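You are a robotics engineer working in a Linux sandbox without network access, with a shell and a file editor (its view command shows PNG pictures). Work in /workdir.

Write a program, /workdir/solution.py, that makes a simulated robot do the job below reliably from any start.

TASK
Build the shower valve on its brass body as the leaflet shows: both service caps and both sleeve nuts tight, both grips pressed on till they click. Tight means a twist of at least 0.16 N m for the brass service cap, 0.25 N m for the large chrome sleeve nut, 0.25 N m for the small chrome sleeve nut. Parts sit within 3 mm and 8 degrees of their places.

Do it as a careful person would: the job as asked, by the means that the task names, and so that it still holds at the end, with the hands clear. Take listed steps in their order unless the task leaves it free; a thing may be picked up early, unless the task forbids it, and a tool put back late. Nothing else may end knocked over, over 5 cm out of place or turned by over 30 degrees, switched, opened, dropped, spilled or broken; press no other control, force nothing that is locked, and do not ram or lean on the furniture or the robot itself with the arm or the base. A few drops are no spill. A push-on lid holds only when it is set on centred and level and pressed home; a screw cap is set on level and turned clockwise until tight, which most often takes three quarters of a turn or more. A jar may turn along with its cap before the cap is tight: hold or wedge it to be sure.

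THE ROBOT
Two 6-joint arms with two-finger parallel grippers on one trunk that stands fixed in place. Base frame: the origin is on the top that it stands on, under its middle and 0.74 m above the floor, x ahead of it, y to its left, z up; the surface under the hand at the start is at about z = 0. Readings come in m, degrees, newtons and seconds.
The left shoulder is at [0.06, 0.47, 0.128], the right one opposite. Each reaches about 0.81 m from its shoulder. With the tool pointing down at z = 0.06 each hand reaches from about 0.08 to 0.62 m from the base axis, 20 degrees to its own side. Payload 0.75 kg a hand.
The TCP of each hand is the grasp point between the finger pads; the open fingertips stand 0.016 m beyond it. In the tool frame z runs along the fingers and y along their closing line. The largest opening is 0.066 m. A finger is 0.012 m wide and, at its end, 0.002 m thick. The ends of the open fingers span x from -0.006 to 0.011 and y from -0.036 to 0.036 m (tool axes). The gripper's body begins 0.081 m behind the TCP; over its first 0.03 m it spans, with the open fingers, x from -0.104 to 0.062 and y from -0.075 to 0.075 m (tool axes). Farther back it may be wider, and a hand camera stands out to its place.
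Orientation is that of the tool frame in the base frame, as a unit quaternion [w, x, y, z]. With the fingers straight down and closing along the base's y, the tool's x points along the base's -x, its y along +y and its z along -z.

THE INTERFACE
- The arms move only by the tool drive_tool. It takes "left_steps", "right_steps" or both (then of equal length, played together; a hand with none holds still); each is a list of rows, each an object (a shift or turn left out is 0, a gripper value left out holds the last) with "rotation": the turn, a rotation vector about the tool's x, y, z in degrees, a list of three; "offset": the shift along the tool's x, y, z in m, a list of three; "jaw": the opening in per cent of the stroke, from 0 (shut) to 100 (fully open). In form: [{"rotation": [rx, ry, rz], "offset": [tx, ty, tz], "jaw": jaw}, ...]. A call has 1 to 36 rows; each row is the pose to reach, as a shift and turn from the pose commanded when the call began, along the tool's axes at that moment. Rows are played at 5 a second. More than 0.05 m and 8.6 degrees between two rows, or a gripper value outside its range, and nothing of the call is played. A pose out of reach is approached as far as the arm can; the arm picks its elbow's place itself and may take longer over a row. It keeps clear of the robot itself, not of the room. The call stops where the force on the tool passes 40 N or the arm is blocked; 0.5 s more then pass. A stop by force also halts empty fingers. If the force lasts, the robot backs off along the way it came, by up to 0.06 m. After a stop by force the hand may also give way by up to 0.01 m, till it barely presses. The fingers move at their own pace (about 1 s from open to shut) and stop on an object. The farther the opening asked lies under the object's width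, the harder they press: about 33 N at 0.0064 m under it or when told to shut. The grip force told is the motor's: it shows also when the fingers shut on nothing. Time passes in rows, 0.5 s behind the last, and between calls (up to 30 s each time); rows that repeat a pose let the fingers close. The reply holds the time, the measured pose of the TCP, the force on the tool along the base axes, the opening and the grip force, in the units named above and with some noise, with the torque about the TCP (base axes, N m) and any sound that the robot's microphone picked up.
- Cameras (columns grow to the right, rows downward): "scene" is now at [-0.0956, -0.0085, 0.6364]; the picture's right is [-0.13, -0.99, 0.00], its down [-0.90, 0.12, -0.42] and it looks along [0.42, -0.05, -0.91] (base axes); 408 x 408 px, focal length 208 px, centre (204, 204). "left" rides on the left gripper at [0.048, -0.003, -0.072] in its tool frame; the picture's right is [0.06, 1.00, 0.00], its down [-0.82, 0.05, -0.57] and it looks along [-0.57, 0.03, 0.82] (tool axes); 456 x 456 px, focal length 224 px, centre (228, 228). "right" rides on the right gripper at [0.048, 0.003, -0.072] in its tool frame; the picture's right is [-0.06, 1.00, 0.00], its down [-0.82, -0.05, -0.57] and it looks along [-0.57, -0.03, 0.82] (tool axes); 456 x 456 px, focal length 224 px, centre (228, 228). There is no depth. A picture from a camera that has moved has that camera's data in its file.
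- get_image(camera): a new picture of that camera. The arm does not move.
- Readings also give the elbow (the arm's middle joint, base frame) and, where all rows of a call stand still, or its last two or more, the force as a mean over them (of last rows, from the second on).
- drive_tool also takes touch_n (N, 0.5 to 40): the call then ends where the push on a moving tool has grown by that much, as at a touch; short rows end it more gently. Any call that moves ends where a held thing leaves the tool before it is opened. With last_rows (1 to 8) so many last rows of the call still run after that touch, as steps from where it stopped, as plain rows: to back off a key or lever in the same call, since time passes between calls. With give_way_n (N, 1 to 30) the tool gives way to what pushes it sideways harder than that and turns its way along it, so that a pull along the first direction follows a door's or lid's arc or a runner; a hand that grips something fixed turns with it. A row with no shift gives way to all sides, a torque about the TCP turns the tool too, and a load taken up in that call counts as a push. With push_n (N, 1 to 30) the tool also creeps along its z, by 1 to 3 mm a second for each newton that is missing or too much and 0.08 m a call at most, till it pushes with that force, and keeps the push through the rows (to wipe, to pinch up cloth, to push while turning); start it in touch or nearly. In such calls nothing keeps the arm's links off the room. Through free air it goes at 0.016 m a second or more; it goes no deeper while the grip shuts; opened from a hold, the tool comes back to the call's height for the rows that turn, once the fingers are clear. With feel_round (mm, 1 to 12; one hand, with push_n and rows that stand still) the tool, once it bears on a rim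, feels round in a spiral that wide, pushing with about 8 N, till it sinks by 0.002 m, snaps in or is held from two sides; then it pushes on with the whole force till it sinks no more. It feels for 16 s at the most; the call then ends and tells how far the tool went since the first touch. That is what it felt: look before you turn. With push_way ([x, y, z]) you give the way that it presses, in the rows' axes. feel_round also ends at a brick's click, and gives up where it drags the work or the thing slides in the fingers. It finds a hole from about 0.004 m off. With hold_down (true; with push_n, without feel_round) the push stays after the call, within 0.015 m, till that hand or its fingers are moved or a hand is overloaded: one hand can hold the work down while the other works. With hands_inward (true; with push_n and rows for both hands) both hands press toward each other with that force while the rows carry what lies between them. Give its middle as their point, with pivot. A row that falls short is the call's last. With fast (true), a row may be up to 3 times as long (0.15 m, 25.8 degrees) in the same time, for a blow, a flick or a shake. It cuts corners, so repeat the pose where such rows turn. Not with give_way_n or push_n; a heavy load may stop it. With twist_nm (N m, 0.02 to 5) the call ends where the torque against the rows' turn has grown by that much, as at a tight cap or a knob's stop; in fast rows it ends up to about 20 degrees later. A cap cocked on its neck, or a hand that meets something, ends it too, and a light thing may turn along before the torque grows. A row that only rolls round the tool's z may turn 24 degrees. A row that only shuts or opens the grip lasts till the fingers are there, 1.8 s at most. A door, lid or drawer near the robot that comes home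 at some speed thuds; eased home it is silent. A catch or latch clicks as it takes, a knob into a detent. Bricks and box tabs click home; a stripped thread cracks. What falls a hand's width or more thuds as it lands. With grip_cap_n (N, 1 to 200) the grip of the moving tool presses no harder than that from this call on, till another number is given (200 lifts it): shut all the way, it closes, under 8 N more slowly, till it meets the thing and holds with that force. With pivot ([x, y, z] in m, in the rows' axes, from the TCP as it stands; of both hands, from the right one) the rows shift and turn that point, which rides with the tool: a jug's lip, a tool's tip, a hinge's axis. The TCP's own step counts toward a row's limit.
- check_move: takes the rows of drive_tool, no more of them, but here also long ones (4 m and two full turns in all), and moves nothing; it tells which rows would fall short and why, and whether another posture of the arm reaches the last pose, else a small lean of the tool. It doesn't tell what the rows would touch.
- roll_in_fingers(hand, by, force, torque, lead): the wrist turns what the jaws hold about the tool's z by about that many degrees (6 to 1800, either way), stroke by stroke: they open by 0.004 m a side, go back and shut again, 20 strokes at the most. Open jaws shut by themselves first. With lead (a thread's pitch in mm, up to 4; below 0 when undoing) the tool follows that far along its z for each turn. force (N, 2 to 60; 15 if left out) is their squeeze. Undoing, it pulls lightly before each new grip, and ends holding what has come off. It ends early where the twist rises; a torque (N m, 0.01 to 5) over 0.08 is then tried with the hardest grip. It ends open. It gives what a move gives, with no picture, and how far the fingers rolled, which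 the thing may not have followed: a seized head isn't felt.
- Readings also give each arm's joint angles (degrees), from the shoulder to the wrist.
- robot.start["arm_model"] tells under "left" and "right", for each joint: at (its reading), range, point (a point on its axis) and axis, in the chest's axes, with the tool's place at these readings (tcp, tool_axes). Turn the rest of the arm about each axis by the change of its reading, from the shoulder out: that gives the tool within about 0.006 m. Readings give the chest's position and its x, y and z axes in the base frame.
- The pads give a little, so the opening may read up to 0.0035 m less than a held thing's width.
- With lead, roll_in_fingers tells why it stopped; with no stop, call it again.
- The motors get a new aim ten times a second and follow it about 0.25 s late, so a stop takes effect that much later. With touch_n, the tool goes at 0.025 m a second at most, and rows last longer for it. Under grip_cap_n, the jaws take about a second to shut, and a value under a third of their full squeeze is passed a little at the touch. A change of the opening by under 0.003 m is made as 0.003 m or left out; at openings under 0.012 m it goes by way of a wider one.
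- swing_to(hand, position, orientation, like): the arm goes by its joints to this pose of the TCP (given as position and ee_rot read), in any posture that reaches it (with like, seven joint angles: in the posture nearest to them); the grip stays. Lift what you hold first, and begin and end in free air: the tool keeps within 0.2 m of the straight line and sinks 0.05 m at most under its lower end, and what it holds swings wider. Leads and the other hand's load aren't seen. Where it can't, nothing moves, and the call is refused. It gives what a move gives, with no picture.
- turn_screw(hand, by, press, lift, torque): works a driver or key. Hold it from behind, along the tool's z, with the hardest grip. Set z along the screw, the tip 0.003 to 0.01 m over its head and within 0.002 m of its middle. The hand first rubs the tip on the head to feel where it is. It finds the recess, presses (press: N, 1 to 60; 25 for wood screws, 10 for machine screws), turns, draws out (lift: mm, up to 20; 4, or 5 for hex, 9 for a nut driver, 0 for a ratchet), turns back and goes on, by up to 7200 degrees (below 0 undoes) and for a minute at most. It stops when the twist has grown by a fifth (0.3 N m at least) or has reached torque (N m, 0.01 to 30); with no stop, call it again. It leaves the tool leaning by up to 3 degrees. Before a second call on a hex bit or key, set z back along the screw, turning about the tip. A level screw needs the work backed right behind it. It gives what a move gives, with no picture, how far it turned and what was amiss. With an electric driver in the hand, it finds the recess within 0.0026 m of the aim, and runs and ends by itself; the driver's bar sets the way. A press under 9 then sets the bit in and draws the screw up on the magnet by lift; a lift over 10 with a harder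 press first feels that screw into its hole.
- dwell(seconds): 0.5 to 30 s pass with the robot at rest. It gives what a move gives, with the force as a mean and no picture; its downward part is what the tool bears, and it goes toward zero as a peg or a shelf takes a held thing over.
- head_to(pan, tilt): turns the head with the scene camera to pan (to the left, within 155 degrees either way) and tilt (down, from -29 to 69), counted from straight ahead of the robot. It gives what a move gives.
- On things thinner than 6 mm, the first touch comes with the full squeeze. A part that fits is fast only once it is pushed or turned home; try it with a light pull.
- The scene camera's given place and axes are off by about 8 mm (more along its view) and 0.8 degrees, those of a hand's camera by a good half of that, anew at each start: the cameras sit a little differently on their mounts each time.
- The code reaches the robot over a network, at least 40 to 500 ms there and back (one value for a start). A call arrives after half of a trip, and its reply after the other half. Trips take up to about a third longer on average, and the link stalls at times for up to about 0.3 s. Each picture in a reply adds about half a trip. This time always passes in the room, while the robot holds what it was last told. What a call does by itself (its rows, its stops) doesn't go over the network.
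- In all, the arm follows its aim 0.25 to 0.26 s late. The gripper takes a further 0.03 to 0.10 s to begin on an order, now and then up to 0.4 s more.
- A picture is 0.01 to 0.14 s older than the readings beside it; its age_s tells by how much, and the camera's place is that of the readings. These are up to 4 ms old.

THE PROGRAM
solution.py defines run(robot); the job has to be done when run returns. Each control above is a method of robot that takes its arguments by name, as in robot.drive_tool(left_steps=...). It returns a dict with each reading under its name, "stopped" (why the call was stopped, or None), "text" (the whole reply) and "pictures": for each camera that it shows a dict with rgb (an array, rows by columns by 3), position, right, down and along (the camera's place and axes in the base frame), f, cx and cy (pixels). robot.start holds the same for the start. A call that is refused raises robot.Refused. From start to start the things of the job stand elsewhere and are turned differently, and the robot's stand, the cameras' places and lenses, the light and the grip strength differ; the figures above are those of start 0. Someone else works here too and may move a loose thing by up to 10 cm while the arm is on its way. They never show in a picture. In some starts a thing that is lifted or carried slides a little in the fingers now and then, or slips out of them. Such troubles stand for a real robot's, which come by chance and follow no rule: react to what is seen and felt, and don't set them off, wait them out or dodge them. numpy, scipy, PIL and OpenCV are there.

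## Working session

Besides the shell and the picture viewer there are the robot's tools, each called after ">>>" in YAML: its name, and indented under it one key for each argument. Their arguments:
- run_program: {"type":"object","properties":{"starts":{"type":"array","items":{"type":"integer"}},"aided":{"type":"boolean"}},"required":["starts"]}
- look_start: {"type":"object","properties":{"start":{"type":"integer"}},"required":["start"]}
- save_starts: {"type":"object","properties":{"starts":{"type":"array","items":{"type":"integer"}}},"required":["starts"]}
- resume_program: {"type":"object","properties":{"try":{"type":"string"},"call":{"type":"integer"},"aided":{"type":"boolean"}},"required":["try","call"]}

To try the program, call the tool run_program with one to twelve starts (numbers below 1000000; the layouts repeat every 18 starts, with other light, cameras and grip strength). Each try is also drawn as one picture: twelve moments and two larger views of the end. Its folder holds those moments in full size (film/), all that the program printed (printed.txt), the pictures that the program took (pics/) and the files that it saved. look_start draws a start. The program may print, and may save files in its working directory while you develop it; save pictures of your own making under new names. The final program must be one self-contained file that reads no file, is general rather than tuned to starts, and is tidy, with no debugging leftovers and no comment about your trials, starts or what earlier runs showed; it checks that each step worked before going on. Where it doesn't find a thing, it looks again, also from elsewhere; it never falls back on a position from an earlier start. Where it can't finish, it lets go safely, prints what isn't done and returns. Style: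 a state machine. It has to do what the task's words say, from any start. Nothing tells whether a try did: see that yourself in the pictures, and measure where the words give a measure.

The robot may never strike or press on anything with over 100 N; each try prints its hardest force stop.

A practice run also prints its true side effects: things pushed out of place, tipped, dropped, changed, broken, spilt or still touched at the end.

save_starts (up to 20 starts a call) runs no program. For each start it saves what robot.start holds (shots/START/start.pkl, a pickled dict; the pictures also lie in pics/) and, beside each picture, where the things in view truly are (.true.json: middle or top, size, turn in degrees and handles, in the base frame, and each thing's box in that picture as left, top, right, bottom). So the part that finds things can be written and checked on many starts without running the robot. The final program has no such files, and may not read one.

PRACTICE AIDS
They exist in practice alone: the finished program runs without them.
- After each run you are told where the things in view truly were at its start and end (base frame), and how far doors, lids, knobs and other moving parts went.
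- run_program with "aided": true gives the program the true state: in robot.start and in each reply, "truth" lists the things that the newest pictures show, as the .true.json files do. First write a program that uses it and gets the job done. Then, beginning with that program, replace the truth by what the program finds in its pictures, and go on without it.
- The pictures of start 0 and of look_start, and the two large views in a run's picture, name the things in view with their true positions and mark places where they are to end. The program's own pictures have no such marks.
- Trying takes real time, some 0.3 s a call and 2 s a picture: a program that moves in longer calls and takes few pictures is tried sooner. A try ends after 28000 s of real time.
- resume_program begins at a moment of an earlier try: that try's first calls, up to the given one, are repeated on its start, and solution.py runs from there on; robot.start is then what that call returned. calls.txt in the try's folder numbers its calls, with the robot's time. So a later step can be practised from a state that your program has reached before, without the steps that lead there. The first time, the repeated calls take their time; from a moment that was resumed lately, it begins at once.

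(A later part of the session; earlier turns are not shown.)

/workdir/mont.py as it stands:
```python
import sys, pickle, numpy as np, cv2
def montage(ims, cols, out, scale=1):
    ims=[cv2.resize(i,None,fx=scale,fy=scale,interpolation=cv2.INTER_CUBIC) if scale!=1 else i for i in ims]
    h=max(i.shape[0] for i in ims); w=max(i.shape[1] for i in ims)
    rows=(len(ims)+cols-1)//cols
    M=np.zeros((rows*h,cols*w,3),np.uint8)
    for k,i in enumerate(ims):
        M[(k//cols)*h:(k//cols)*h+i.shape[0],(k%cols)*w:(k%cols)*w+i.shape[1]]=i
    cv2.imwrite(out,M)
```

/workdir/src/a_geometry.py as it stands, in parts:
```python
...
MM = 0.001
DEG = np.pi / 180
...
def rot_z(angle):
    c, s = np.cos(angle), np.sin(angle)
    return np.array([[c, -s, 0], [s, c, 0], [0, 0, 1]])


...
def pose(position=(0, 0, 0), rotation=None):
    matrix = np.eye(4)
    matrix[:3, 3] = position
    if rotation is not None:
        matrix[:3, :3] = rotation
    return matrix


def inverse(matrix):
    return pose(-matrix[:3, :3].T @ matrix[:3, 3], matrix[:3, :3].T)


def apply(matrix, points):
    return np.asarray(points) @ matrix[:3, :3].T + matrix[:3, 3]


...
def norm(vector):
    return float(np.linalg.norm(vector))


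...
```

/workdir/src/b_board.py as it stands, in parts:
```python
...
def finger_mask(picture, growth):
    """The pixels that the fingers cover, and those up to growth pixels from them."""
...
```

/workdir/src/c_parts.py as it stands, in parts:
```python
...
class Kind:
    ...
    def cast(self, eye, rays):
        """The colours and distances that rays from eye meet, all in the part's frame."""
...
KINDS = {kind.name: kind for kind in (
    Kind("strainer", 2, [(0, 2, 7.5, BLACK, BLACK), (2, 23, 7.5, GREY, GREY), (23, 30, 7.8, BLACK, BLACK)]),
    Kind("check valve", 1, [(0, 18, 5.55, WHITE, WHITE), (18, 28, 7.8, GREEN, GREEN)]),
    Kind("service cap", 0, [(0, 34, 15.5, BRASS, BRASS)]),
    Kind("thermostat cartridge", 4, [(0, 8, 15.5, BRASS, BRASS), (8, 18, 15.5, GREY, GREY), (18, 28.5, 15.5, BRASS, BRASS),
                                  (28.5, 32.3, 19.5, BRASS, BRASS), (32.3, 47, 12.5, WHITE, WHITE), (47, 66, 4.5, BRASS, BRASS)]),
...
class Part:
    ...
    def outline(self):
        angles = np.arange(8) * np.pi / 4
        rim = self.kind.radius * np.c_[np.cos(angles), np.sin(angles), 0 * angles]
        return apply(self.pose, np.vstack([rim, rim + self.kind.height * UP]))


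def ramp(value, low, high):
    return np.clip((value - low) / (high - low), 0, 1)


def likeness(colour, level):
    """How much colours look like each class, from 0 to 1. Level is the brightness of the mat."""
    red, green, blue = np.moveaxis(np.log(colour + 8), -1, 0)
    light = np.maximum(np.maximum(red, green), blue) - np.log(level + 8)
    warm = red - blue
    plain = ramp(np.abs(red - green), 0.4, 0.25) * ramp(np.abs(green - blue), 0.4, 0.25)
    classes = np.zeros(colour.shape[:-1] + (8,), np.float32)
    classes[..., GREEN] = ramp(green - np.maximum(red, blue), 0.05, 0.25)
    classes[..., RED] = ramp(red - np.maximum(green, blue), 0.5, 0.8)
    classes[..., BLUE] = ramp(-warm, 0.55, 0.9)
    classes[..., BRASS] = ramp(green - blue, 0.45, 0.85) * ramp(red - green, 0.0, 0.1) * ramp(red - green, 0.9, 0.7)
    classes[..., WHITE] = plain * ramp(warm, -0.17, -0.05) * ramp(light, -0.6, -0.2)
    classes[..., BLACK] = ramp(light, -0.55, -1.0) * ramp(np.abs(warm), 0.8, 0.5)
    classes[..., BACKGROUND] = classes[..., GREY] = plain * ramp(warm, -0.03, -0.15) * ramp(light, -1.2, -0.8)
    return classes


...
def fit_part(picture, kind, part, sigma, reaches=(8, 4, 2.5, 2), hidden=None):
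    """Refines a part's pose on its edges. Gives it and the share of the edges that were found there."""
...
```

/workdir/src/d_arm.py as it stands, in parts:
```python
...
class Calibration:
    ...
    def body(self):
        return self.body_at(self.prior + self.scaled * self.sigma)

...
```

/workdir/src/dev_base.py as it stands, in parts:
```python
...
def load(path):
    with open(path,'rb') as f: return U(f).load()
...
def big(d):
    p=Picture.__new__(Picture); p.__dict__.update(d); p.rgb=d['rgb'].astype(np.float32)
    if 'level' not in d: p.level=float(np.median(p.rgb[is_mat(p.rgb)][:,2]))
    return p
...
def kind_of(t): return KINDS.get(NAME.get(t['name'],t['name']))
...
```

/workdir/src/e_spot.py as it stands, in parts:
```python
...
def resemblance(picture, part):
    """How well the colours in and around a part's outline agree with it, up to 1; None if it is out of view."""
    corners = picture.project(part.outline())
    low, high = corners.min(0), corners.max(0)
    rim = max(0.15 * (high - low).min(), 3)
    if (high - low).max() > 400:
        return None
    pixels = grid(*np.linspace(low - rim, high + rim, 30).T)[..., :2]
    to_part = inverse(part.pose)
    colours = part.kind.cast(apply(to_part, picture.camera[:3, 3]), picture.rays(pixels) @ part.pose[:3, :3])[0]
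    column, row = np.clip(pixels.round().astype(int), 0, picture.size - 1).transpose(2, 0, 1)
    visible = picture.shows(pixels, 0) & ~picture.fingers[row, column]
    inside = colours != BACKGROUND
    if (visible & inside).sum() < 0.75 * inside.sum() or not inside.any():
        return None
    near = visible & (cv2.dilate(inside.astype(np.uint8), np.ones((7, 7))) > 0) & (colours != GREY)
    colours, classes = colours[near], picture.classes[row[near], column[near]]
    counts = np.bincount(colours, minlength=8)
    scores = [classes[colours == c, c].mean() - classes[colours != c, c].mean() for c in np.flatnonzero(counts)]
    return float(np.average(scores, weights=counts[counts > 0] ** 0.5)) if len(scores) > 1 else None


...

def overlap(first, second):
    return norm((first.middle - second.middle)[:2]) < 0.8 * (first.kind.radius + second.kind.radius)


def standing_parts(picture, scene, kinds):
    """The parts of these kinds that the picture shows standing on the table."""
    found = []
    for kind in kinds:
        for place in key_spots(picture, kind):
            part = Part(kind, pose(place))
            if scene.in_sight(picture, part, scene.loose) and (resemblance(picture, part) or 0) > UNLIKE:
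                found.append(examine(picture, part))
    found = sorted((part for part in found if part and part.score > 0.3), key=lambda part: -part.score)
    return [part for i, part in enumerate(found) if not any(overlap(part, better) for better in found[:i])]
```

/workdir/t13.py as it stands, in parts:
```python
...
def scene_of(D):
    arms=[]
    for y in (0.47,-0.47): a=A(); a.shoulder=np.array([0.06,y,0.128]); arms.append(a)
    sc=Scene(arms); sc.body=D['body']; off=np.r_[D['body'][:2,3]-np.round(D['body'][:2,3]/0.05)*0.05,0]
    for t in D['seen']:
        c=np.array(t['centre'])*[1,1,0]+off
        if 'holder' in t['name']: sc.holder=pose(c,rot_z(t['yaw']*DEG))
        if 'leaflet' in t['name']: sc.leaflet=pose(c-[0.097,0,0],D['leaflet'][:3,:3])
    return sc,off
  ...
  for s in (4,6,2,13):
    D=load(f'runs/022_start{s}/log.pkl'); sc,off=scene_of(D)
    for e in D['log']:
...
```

View /workdir/v/bad.png

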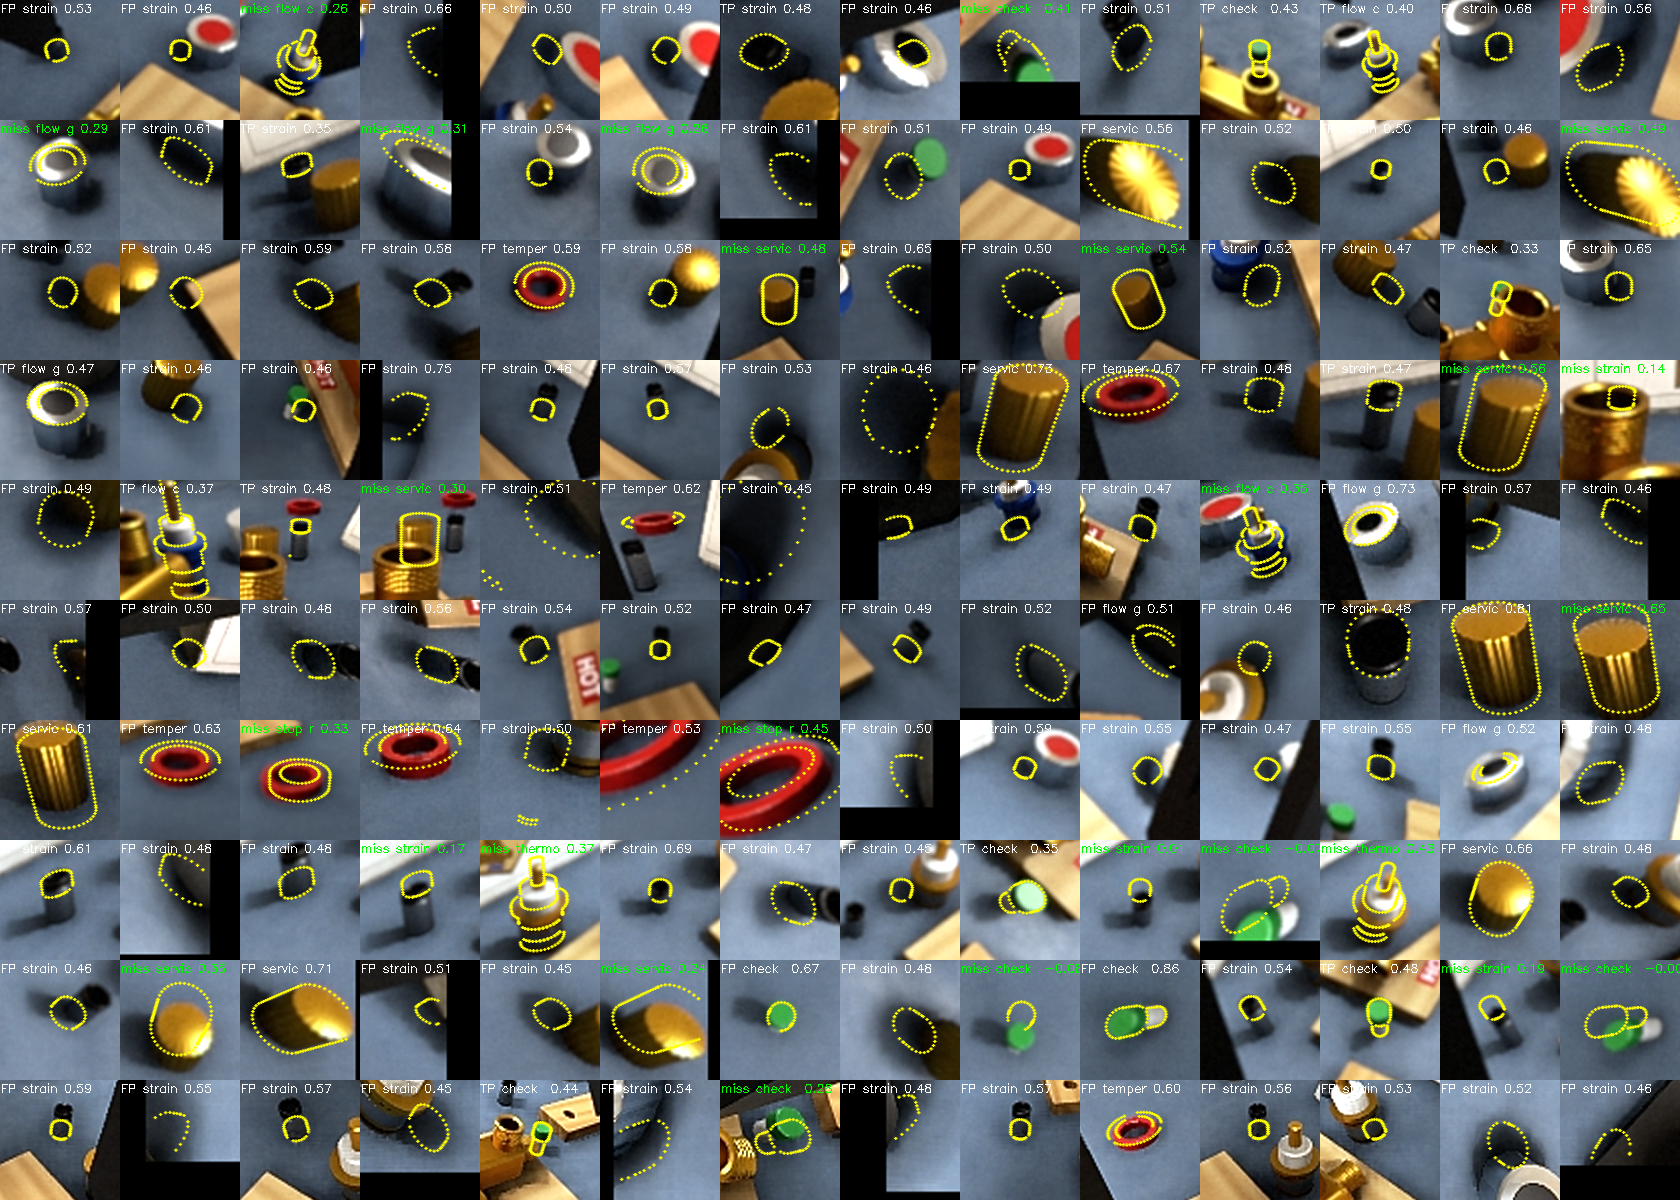

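```bash
cd /workdir; cat > t14.py <<'E'
from lib import *
from t13 import scene_of
for s in (4,6,2,13):
    D=load(f'runs/022_start{s}/log.pkl'); sc,off=scene_of(D); rows=[]
    for i,e in enumerate(D['log']):
        p=big(e['pic']); p.fingers=finger_mask(p,2); p.classes=likeness(p.rgb,p.level)
        for f in standing_parts(p,sc,KINDS.values()):
            T=[np.array(t['centre'])*[1,1,0] for t in e['truth'] or [] if kind_of(t) is f.kind]
            T=[c for c in T if norm(c-f.pose[:3,3])<0.025]
            if T and f.score>0.6 and f.kind.name!='strainer':
                z=fit_part(p,f.kind,f.pose,[0.01,0.01,0.01,1e-4,1e-4,1e-4],(3,2,2))[0][2,3]
                rows.append((i,e['side']=='left',e['tag']=='hover' and e['kind']==f.kind.name and f.range<0.15,*T[0][:2],*f.pose[:2,3],z,f.range,list(KINDS).index(f.kind.name)))
    a=np.array(rows,float); X,Y=a[:,3:5],a[:,5:7]
    J=np.zeros((len(a),2,3)); J[:,0,0]=J[:,1,1]=1; J[:,0,2]=-(X[:,1]-sc.body[1,3]); J[:,1,2]=X[:,0]-sc.body[0,3]
    c=np.linalg.lstsq(J.reshape(-1,3),(Y-X).ravel(),rcond=None)[0]; r=(Y-X-J@c)/MM
    print('start',s,'shift',c[:2]/MM,'yaw',round(c[2]/DEG,2),'res',np.percentile(np.hypot(*r.T),[50,90,100]))
    for row,q in zip(a,r):
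        if row[2] or np.hypot(*q)>5: print('   ',int(row[0]),'LR'[int(not row[1])],'hover' if row[2] else '',list(KINDS)[int(row[9])],row[3:5],'res',q,'z',round(row[7]/MM,1),'range',round(row[8],2))
E
python3 t14.py
```

```text
start 4 shift [-2.6  -2.38] yaw -0.38 res [ 0.88  2.88 10.02]
    6 L  service cap [0.46 0.2 ] res [-4.84  2.26] z -2.5 range 0.37
    17 R  service cap [0.46 0.2 ] res [ 1.73 -6.63] z -1.4 range 0.43
    29 L hover check valve [0.34 0.33] res [-0.13  0.87] z -2.4 range 0.13
    29 L  service cap [0.46 0.2 ] res [-7.01  7.15] z -2.7 range 0.25
    30 L hover check valve [0.24 0.09] res [ 0.21 -0.04] z -1.8 range 0.13
    32 L hover service cap [0.46 0.2 ] res [0.77 0.13] z -2.8 range 0.13
    33 R hover thermostat cartridge [ 0.15 -0.35] res [0.2  2.18] z 0.6 range 0.14
    34 R hover flow cartridge [ 0.33 -0.09] res [ 0.01 -0.09] z 0.6 range 0.13
    35 R hover large nut [ 0.31 -0.17] res [-0.1   0.69] z -0.4 range 0.12
    36 R hover small nut [ 0.49 -0.3 ] res [-0.29 -0.08] z -0.3 range 0.12
    37 L hover stop ring [0.58 0.34] res [-1.42  0.65] z -2.3 range 0.12
    38 R hover temperature grip [ 0.41 -0.12] res [-0.05 -0.63] z -0.0 range 0.12
    39 L hover flow grip [0.09 0.  ] res [0.61 0.79] z -1.6 range 0.13
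start 6 shift [1.84 0.55] yaw 0.16 res [ 0.94  2.69 17.66]
    29 L  service cap [0.48 0.46] res [-5.95 -1.37] z -4.0 range 0.22
    29 L hover check valve [0.33 0.43] res [ 0.05 -0.28] z -2.9 range 0.13
    30 L hover check valve [0.33 0.25] res [ 0.51 -0.43] z -1.0 range 0.13
    31 L hover service cap [0.28 0.42] res [ 2.69 -1.12] z -3.4 range 0.13
    31 L  service cap [0.48 0.46] res [8.46 0.38] z 4.9 range 0.28
    31 L  service cap [0.48 0.46] res [-17.17  -4.15] z -3.1 range 0.26
    32 L hover service cap [0.48 0.46] res [ 2.99 -1.18] z -5.2 range 0.13
    33 R hover thermostat cartridge [ 0.23 -0.21] res [0.4  1.94] z 0.4 range 0.15
    34 R hover flow cartridge [ 0.39 -0.13] res [0.07 0.5 ] z -0.7 range 0.14
    35 R hover large nut [ 0.36 -0.34] res [0.78 1.45] z 1.4 range 0.13
    36 L hover small nut [ 0.04 -0.1 ] res [ 2.7  -0.44] z -0.0 range 0.12
    37 L hover stop ring [ 0.34 -0.07] res [-0.07 -0.04] z -0.8 range 0.11
    38 R hover temperature grip [ 0.39 -0.21] res [0.8  1.39] z -0.3 range 0.13
    39 R hover flow grip [ 0.2  -0.37] res [0.37 1.14] z -2.1 range 0.14
start 2 shift [-0.91  3.71] yaw 1.01 res [1.03 2.1  6.05]
    10 L  service cap [0.47 0.23] res [-1.98  5.71] z -6.3 range 0.37
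    28 L hover check valve [0.33 0.42] res [-0.83 -0.25] z -2.4 range 0.12
    30 L hover service cap [0.14 0.27] res [ 1.06 -1.48] z -3.0 range 0.12
    31 L hover service cap [0.47 0.23] res [ 1.28 -0.66] z 3.0 range 0.12
    32 L hover thermostat cartridge [0.43 0.06] res [-0.61 -0.41] z -1.6 range 0.14
    33 R hover flow cartridge [ 0.18 -0.33] res [-0.25  2.54] z 2.3 range 0.13
    34 R hover large nut [ 0.3  -0.19] res [-0.4  -0.25] z -0.6 range 0.12
    35 R hover small nut [ 0.36 -0.31] res [-0.1   0.02] z 0.1 range 0.12
    36 L hover stop ring [0.32 0.23] res [-0.07  0.54] z -2.3 range 0.11
    37 R hover temperature grip [ 0.45 -0.31] res [ 0.8  -0.79] z -1.3 range 0.12
    38 R hover flow grip [ 0.29 -0.39] res [0.87 0.56] z -0.8 range 0.12
start 13 shift [-0.86 -2.18] yaw 0.01 res [0.81 2.54 7.84]
    16 R  service cap [0.28 0.11] res [ 5.17 -4.48] z -7.7 range 0.42
    16 R  stop ring [0.39 0.17] res [ 2.77 -4.17] z -6.5 range 0.43
    26 L  thermostat cartridge [ 0.3  -0.24] res [ 4.67 -6.29] z -2.8 range 0.38
    28 L hover check valve [0.36 0.11] res [0.05 0.52] z -2.8 range 0.12
    29 R hover check valve [0.15 0.1 ] res [-0.72  0.13] z -0.1 range 0.13
    31 R hover service cap [0.28 0.11] res [ 0.29 -0.15] z -2.5 range 0.13
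    32 R hover thermostat cartridge [ 0.3  -0.24] res [0.16 0.19] z 0.2 range 0.14
    33 R hover flow cartridge [ 0.34 -0.43] res [0.59 0.33] z 1.4 range 0.14
    34 R hover large nut [ 0.19 -0.24] res [0.46 0.53] z -0.5 range 0.12
    35 R hover small nut [ 0.22 -0.34] res [-0.17  0.86] z 0.4 range 0.12
    36 L hover stop ring [0.39 0.17] res [0.04 0.93] z -2.2 range 0.12
    37 R hover temperature grip [ 0.07 -0.09] res [-0.06  0.53] z -0.9 range 0.13
    38 R hover flow grip [ 0.37 -0.15] res [-0.42  0.28] z -1.5 range 0.13
```

```bash
cd /workdir; python3 - <<'E'
s=open('src/c_parts.py').read()
s=s.replace("ramp(green - blue, 0.45, 0.85) * ramp(red - green, 0.0, 0.1) * ramp(red - green, 0.9, 0.7)","ramp(green - blue - 0.3 * light, 0.4, 0.75) * ramp(warm, 0.25, 0.5) * ramp(np.abs(red - green - 0.4), 0.45, 0.3)")
s=s.replace("ramp(light, -0.55, -1.0) * ramp(np.abs(warm), 0.8, 0.5)","ramp(light - 2 * np.minimum(warm, 0), -0.5, -1.1) * ramp(warm, 0.6, 0.35)")
open('src/c_parts.py','w').write(s)
s=open('src/e_spot.py').read()
s=s.replace("""    return float(np.average(scores, weights=counts[counts > 0] ** 0.5)) if len(scores) > 1 else None""","""    if len(scores) < 2:
        return None
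    return float(np.exp(np.average(np.log(np.maximum(scores, 0.08)), weights=counts[counts > 0] ** 0.5)))""")
s=s.replace('''def overlap(first, second):
    return norm((first.middle - second.middle)[:2]) < 0.8 * (first.kind.radius + second.kind.radius)
''','''def overlap(first, second):
    return norm((first.middle - second.middle)[:2]) < 0.8 * (first.kind.radius + second.kind.radius)


def explains(picture, part, other):
    """Whether a part takes the room of another, or shows where the other's top would."""
    to_part = inverse(part.pose)
    eye, top = apply(to_part, [picture.camera[:3, 3], other.outline()[8:].mean(0)])
    return overlap(part, other) or np.isfinite(part.kind.cast(eye, top - eye)[1])
''')
s=s.replace("not any(overlap(part, better) for","not any(explains(picture, better, part) for")
open('src/e_spot.py','w').write(s)
s=open('t13.py').read()
s=s.replace("""sc.body=D['body']; off=np.r_[D['body'][:2,3]-np.round(D['body'][:2,3]/0.05)*0.05,0]
""","""sc.body=D['body']; b=[t for t in D['seen'] if 'body' in t['name']][0]
    W=D['body']@inverse(pose(np.r_[np.round(D['body'][:2,3]/0.05)*0.05,0],rot_z(b['yaw']*DEG))); off=lambda c:apply(W,np.array(c)*[1,1,0])
""").replace("np.array(t['centre'])*[1,1,0]+off","off(t['centre'])")
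open('t13.py','w').write(s)
E
python3 -c "
from lib import *
for s in (4,6,2,13):
    D=load(f'runs/022_start{s}/log.pkl'); print([t for t in D['seen'] if not kind_of(t)][:4], np.arctan2(D['body'][1,0],D['body'][0,0])/DEG) if s==4 else print([t['yaw'] for t in D['seen'] if 'body' in t['name']], np.arctan2(D['body'][1,0],D['body'][0,0])/DEG)
"; python3 t13.py
```

```text
[{'name': 'check valve holder', 'centre': [0.27, 0.27, 0.007], 'size': [0.1, 0.044, 0.014], 'yaw': -90.0, 'tilt': 0, 'foot_top_z': [0.0, 0.014]}, {'name': 'leaflet', 'centre': [0.659, 0.018, 0.133], 'size': [0.42, 0.193, 0.265], 'yaw': -90.0, 'tilt': 0, 'foot_top_z': [0.0, 0.265]}] -0.4836398332542238
[] 0.16015429311484072
[] 0.9243747557619344
[] -0.07049312570346249Traceback (most recent call last):
  File "/workdir/t13.py", line 17, in <module>
    D=load(f'runs/022_start{s}/log.pkl'); sc,off=scene_of(D)
                                                 ~~~~~~~~^^^
  File "/workdir/t13.py", line 7, in scene_of
    sc=Scene(arms); sc.body=D['body']; b=[t for t in D['seen'] if 'body' in t['name']][0]
                                         ~~~~~~~~~~~~~~~~~~~~~~~~~~~~~~~~~~~~~~~~~~~~~^^^
IndexError: list index out of range
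```

View /workdir/v/bad.png

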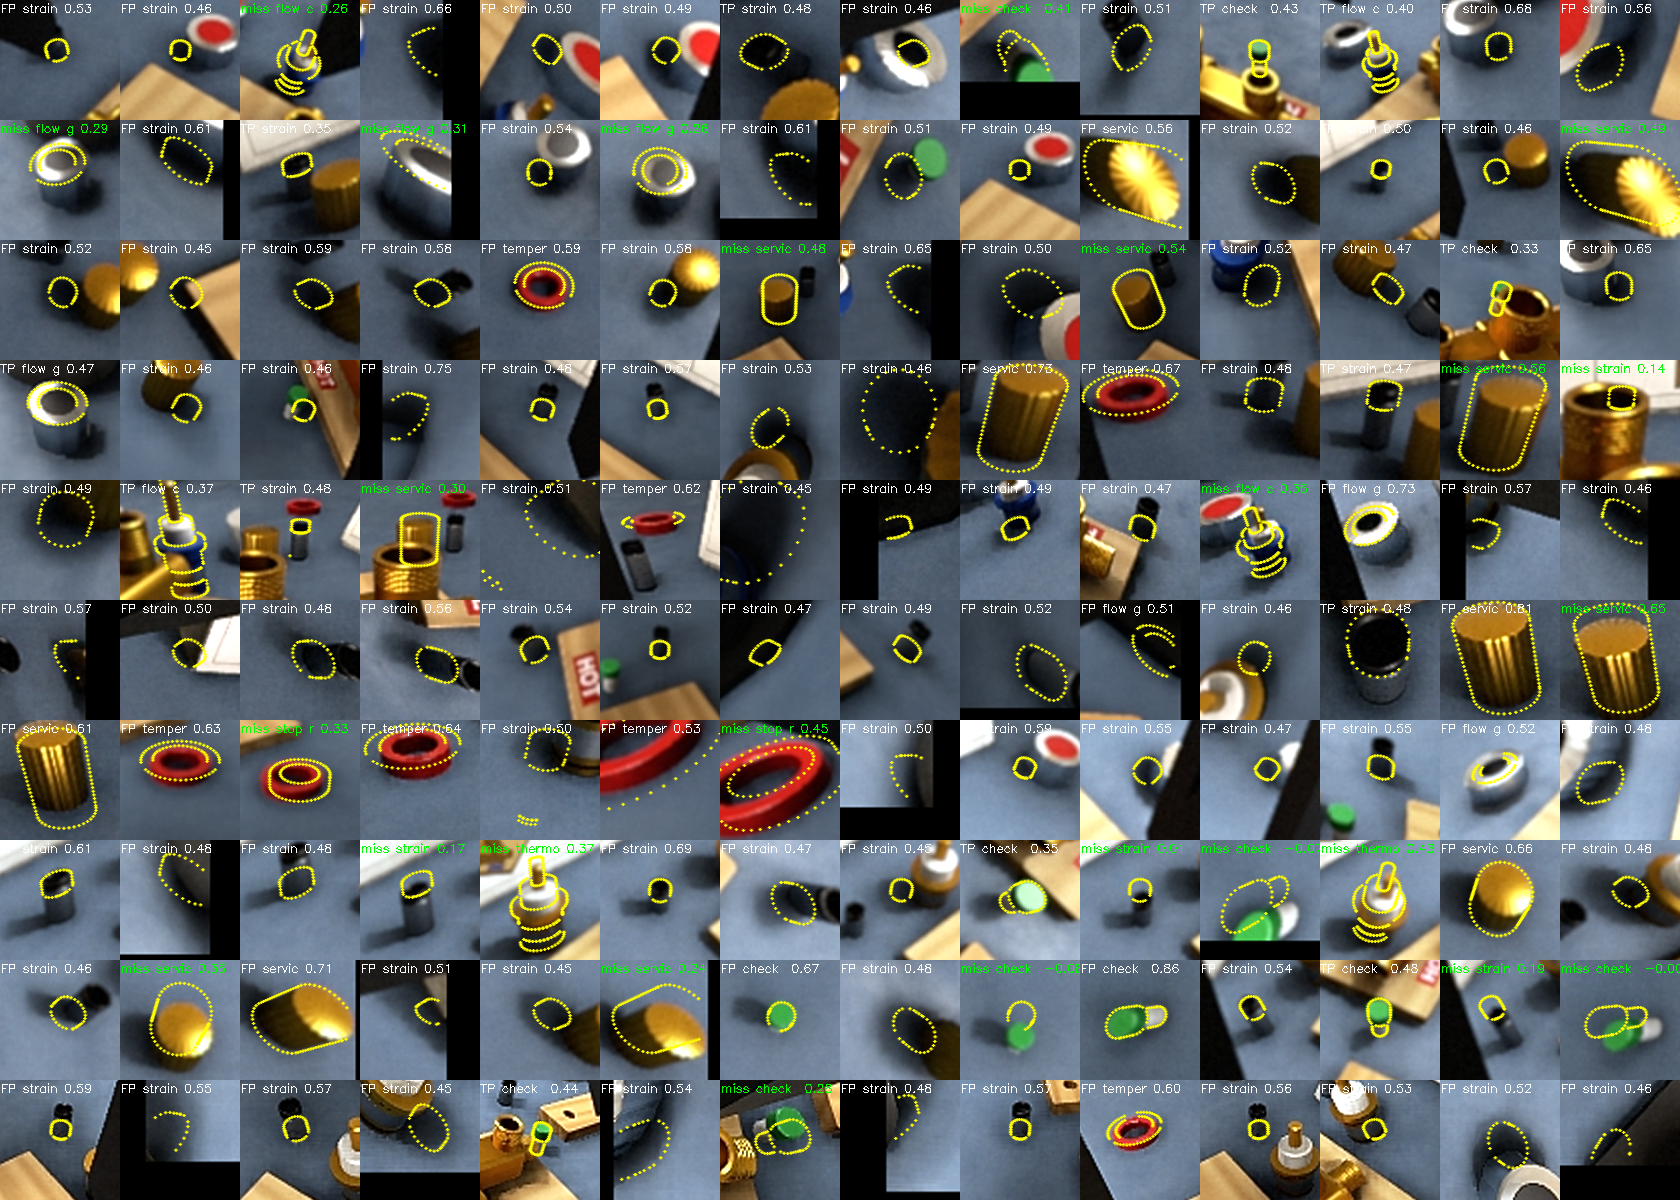

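```bash
cd /workdir; sed -i "s/; b=\[t for t in D\['seen'\] if 'body' in t\['name'\]\]\[0\]//; s/,rot_z(b\['yaw'\]\*DEG)))/))/" t13.py; python3 t13.py
```

```text
s/pic 0.2620867536037783
strainer               107 [0.31 0.45 0.65 0.78] miss 6 FP [0.73 0.64 0.61 0.61 0.58 0.56 0.55 0.55]
check valve            80 [0.31 0.45 0.7  0.84] miss 4 FP []
service cap            62 [0.38 0.67 0.78 0.87] miss 2 FP [0.52 0.39 0.36 0.36 0.36 0.34 0.34 0.33]
thermostat cartridge   32 [0.56 0.61 0.73 0.87] miss 3 FP [0.37 0.33 0.31 0.31 0.31]
flow cartridge         32 [0.37 0.53 0.74 0.83] miss 2 FP [0.3]
large nut              30 [0.74 0.8  0.84 0.89] miss 1 FP []
small nut              14 [0.69 0.75 0.82 0.88] miss 0 FP [0.72 0.66 0.66 0.63 0.43 0.42 0.37]
stop ring              38 [0.57 0.6  0.67 0.74] miss 1 FP []
temperature grip       35 [0.63 0.77 0.87 0.92] miss 2 FP [0.5  0.5  0.46 0.44 0.4  0.37 0.35 0.33]
flow grip              18 [0.53 0.67 0.74 0.85] miss 12 FP [0.72 0.53 0.41 0.39 0.31]
109
```

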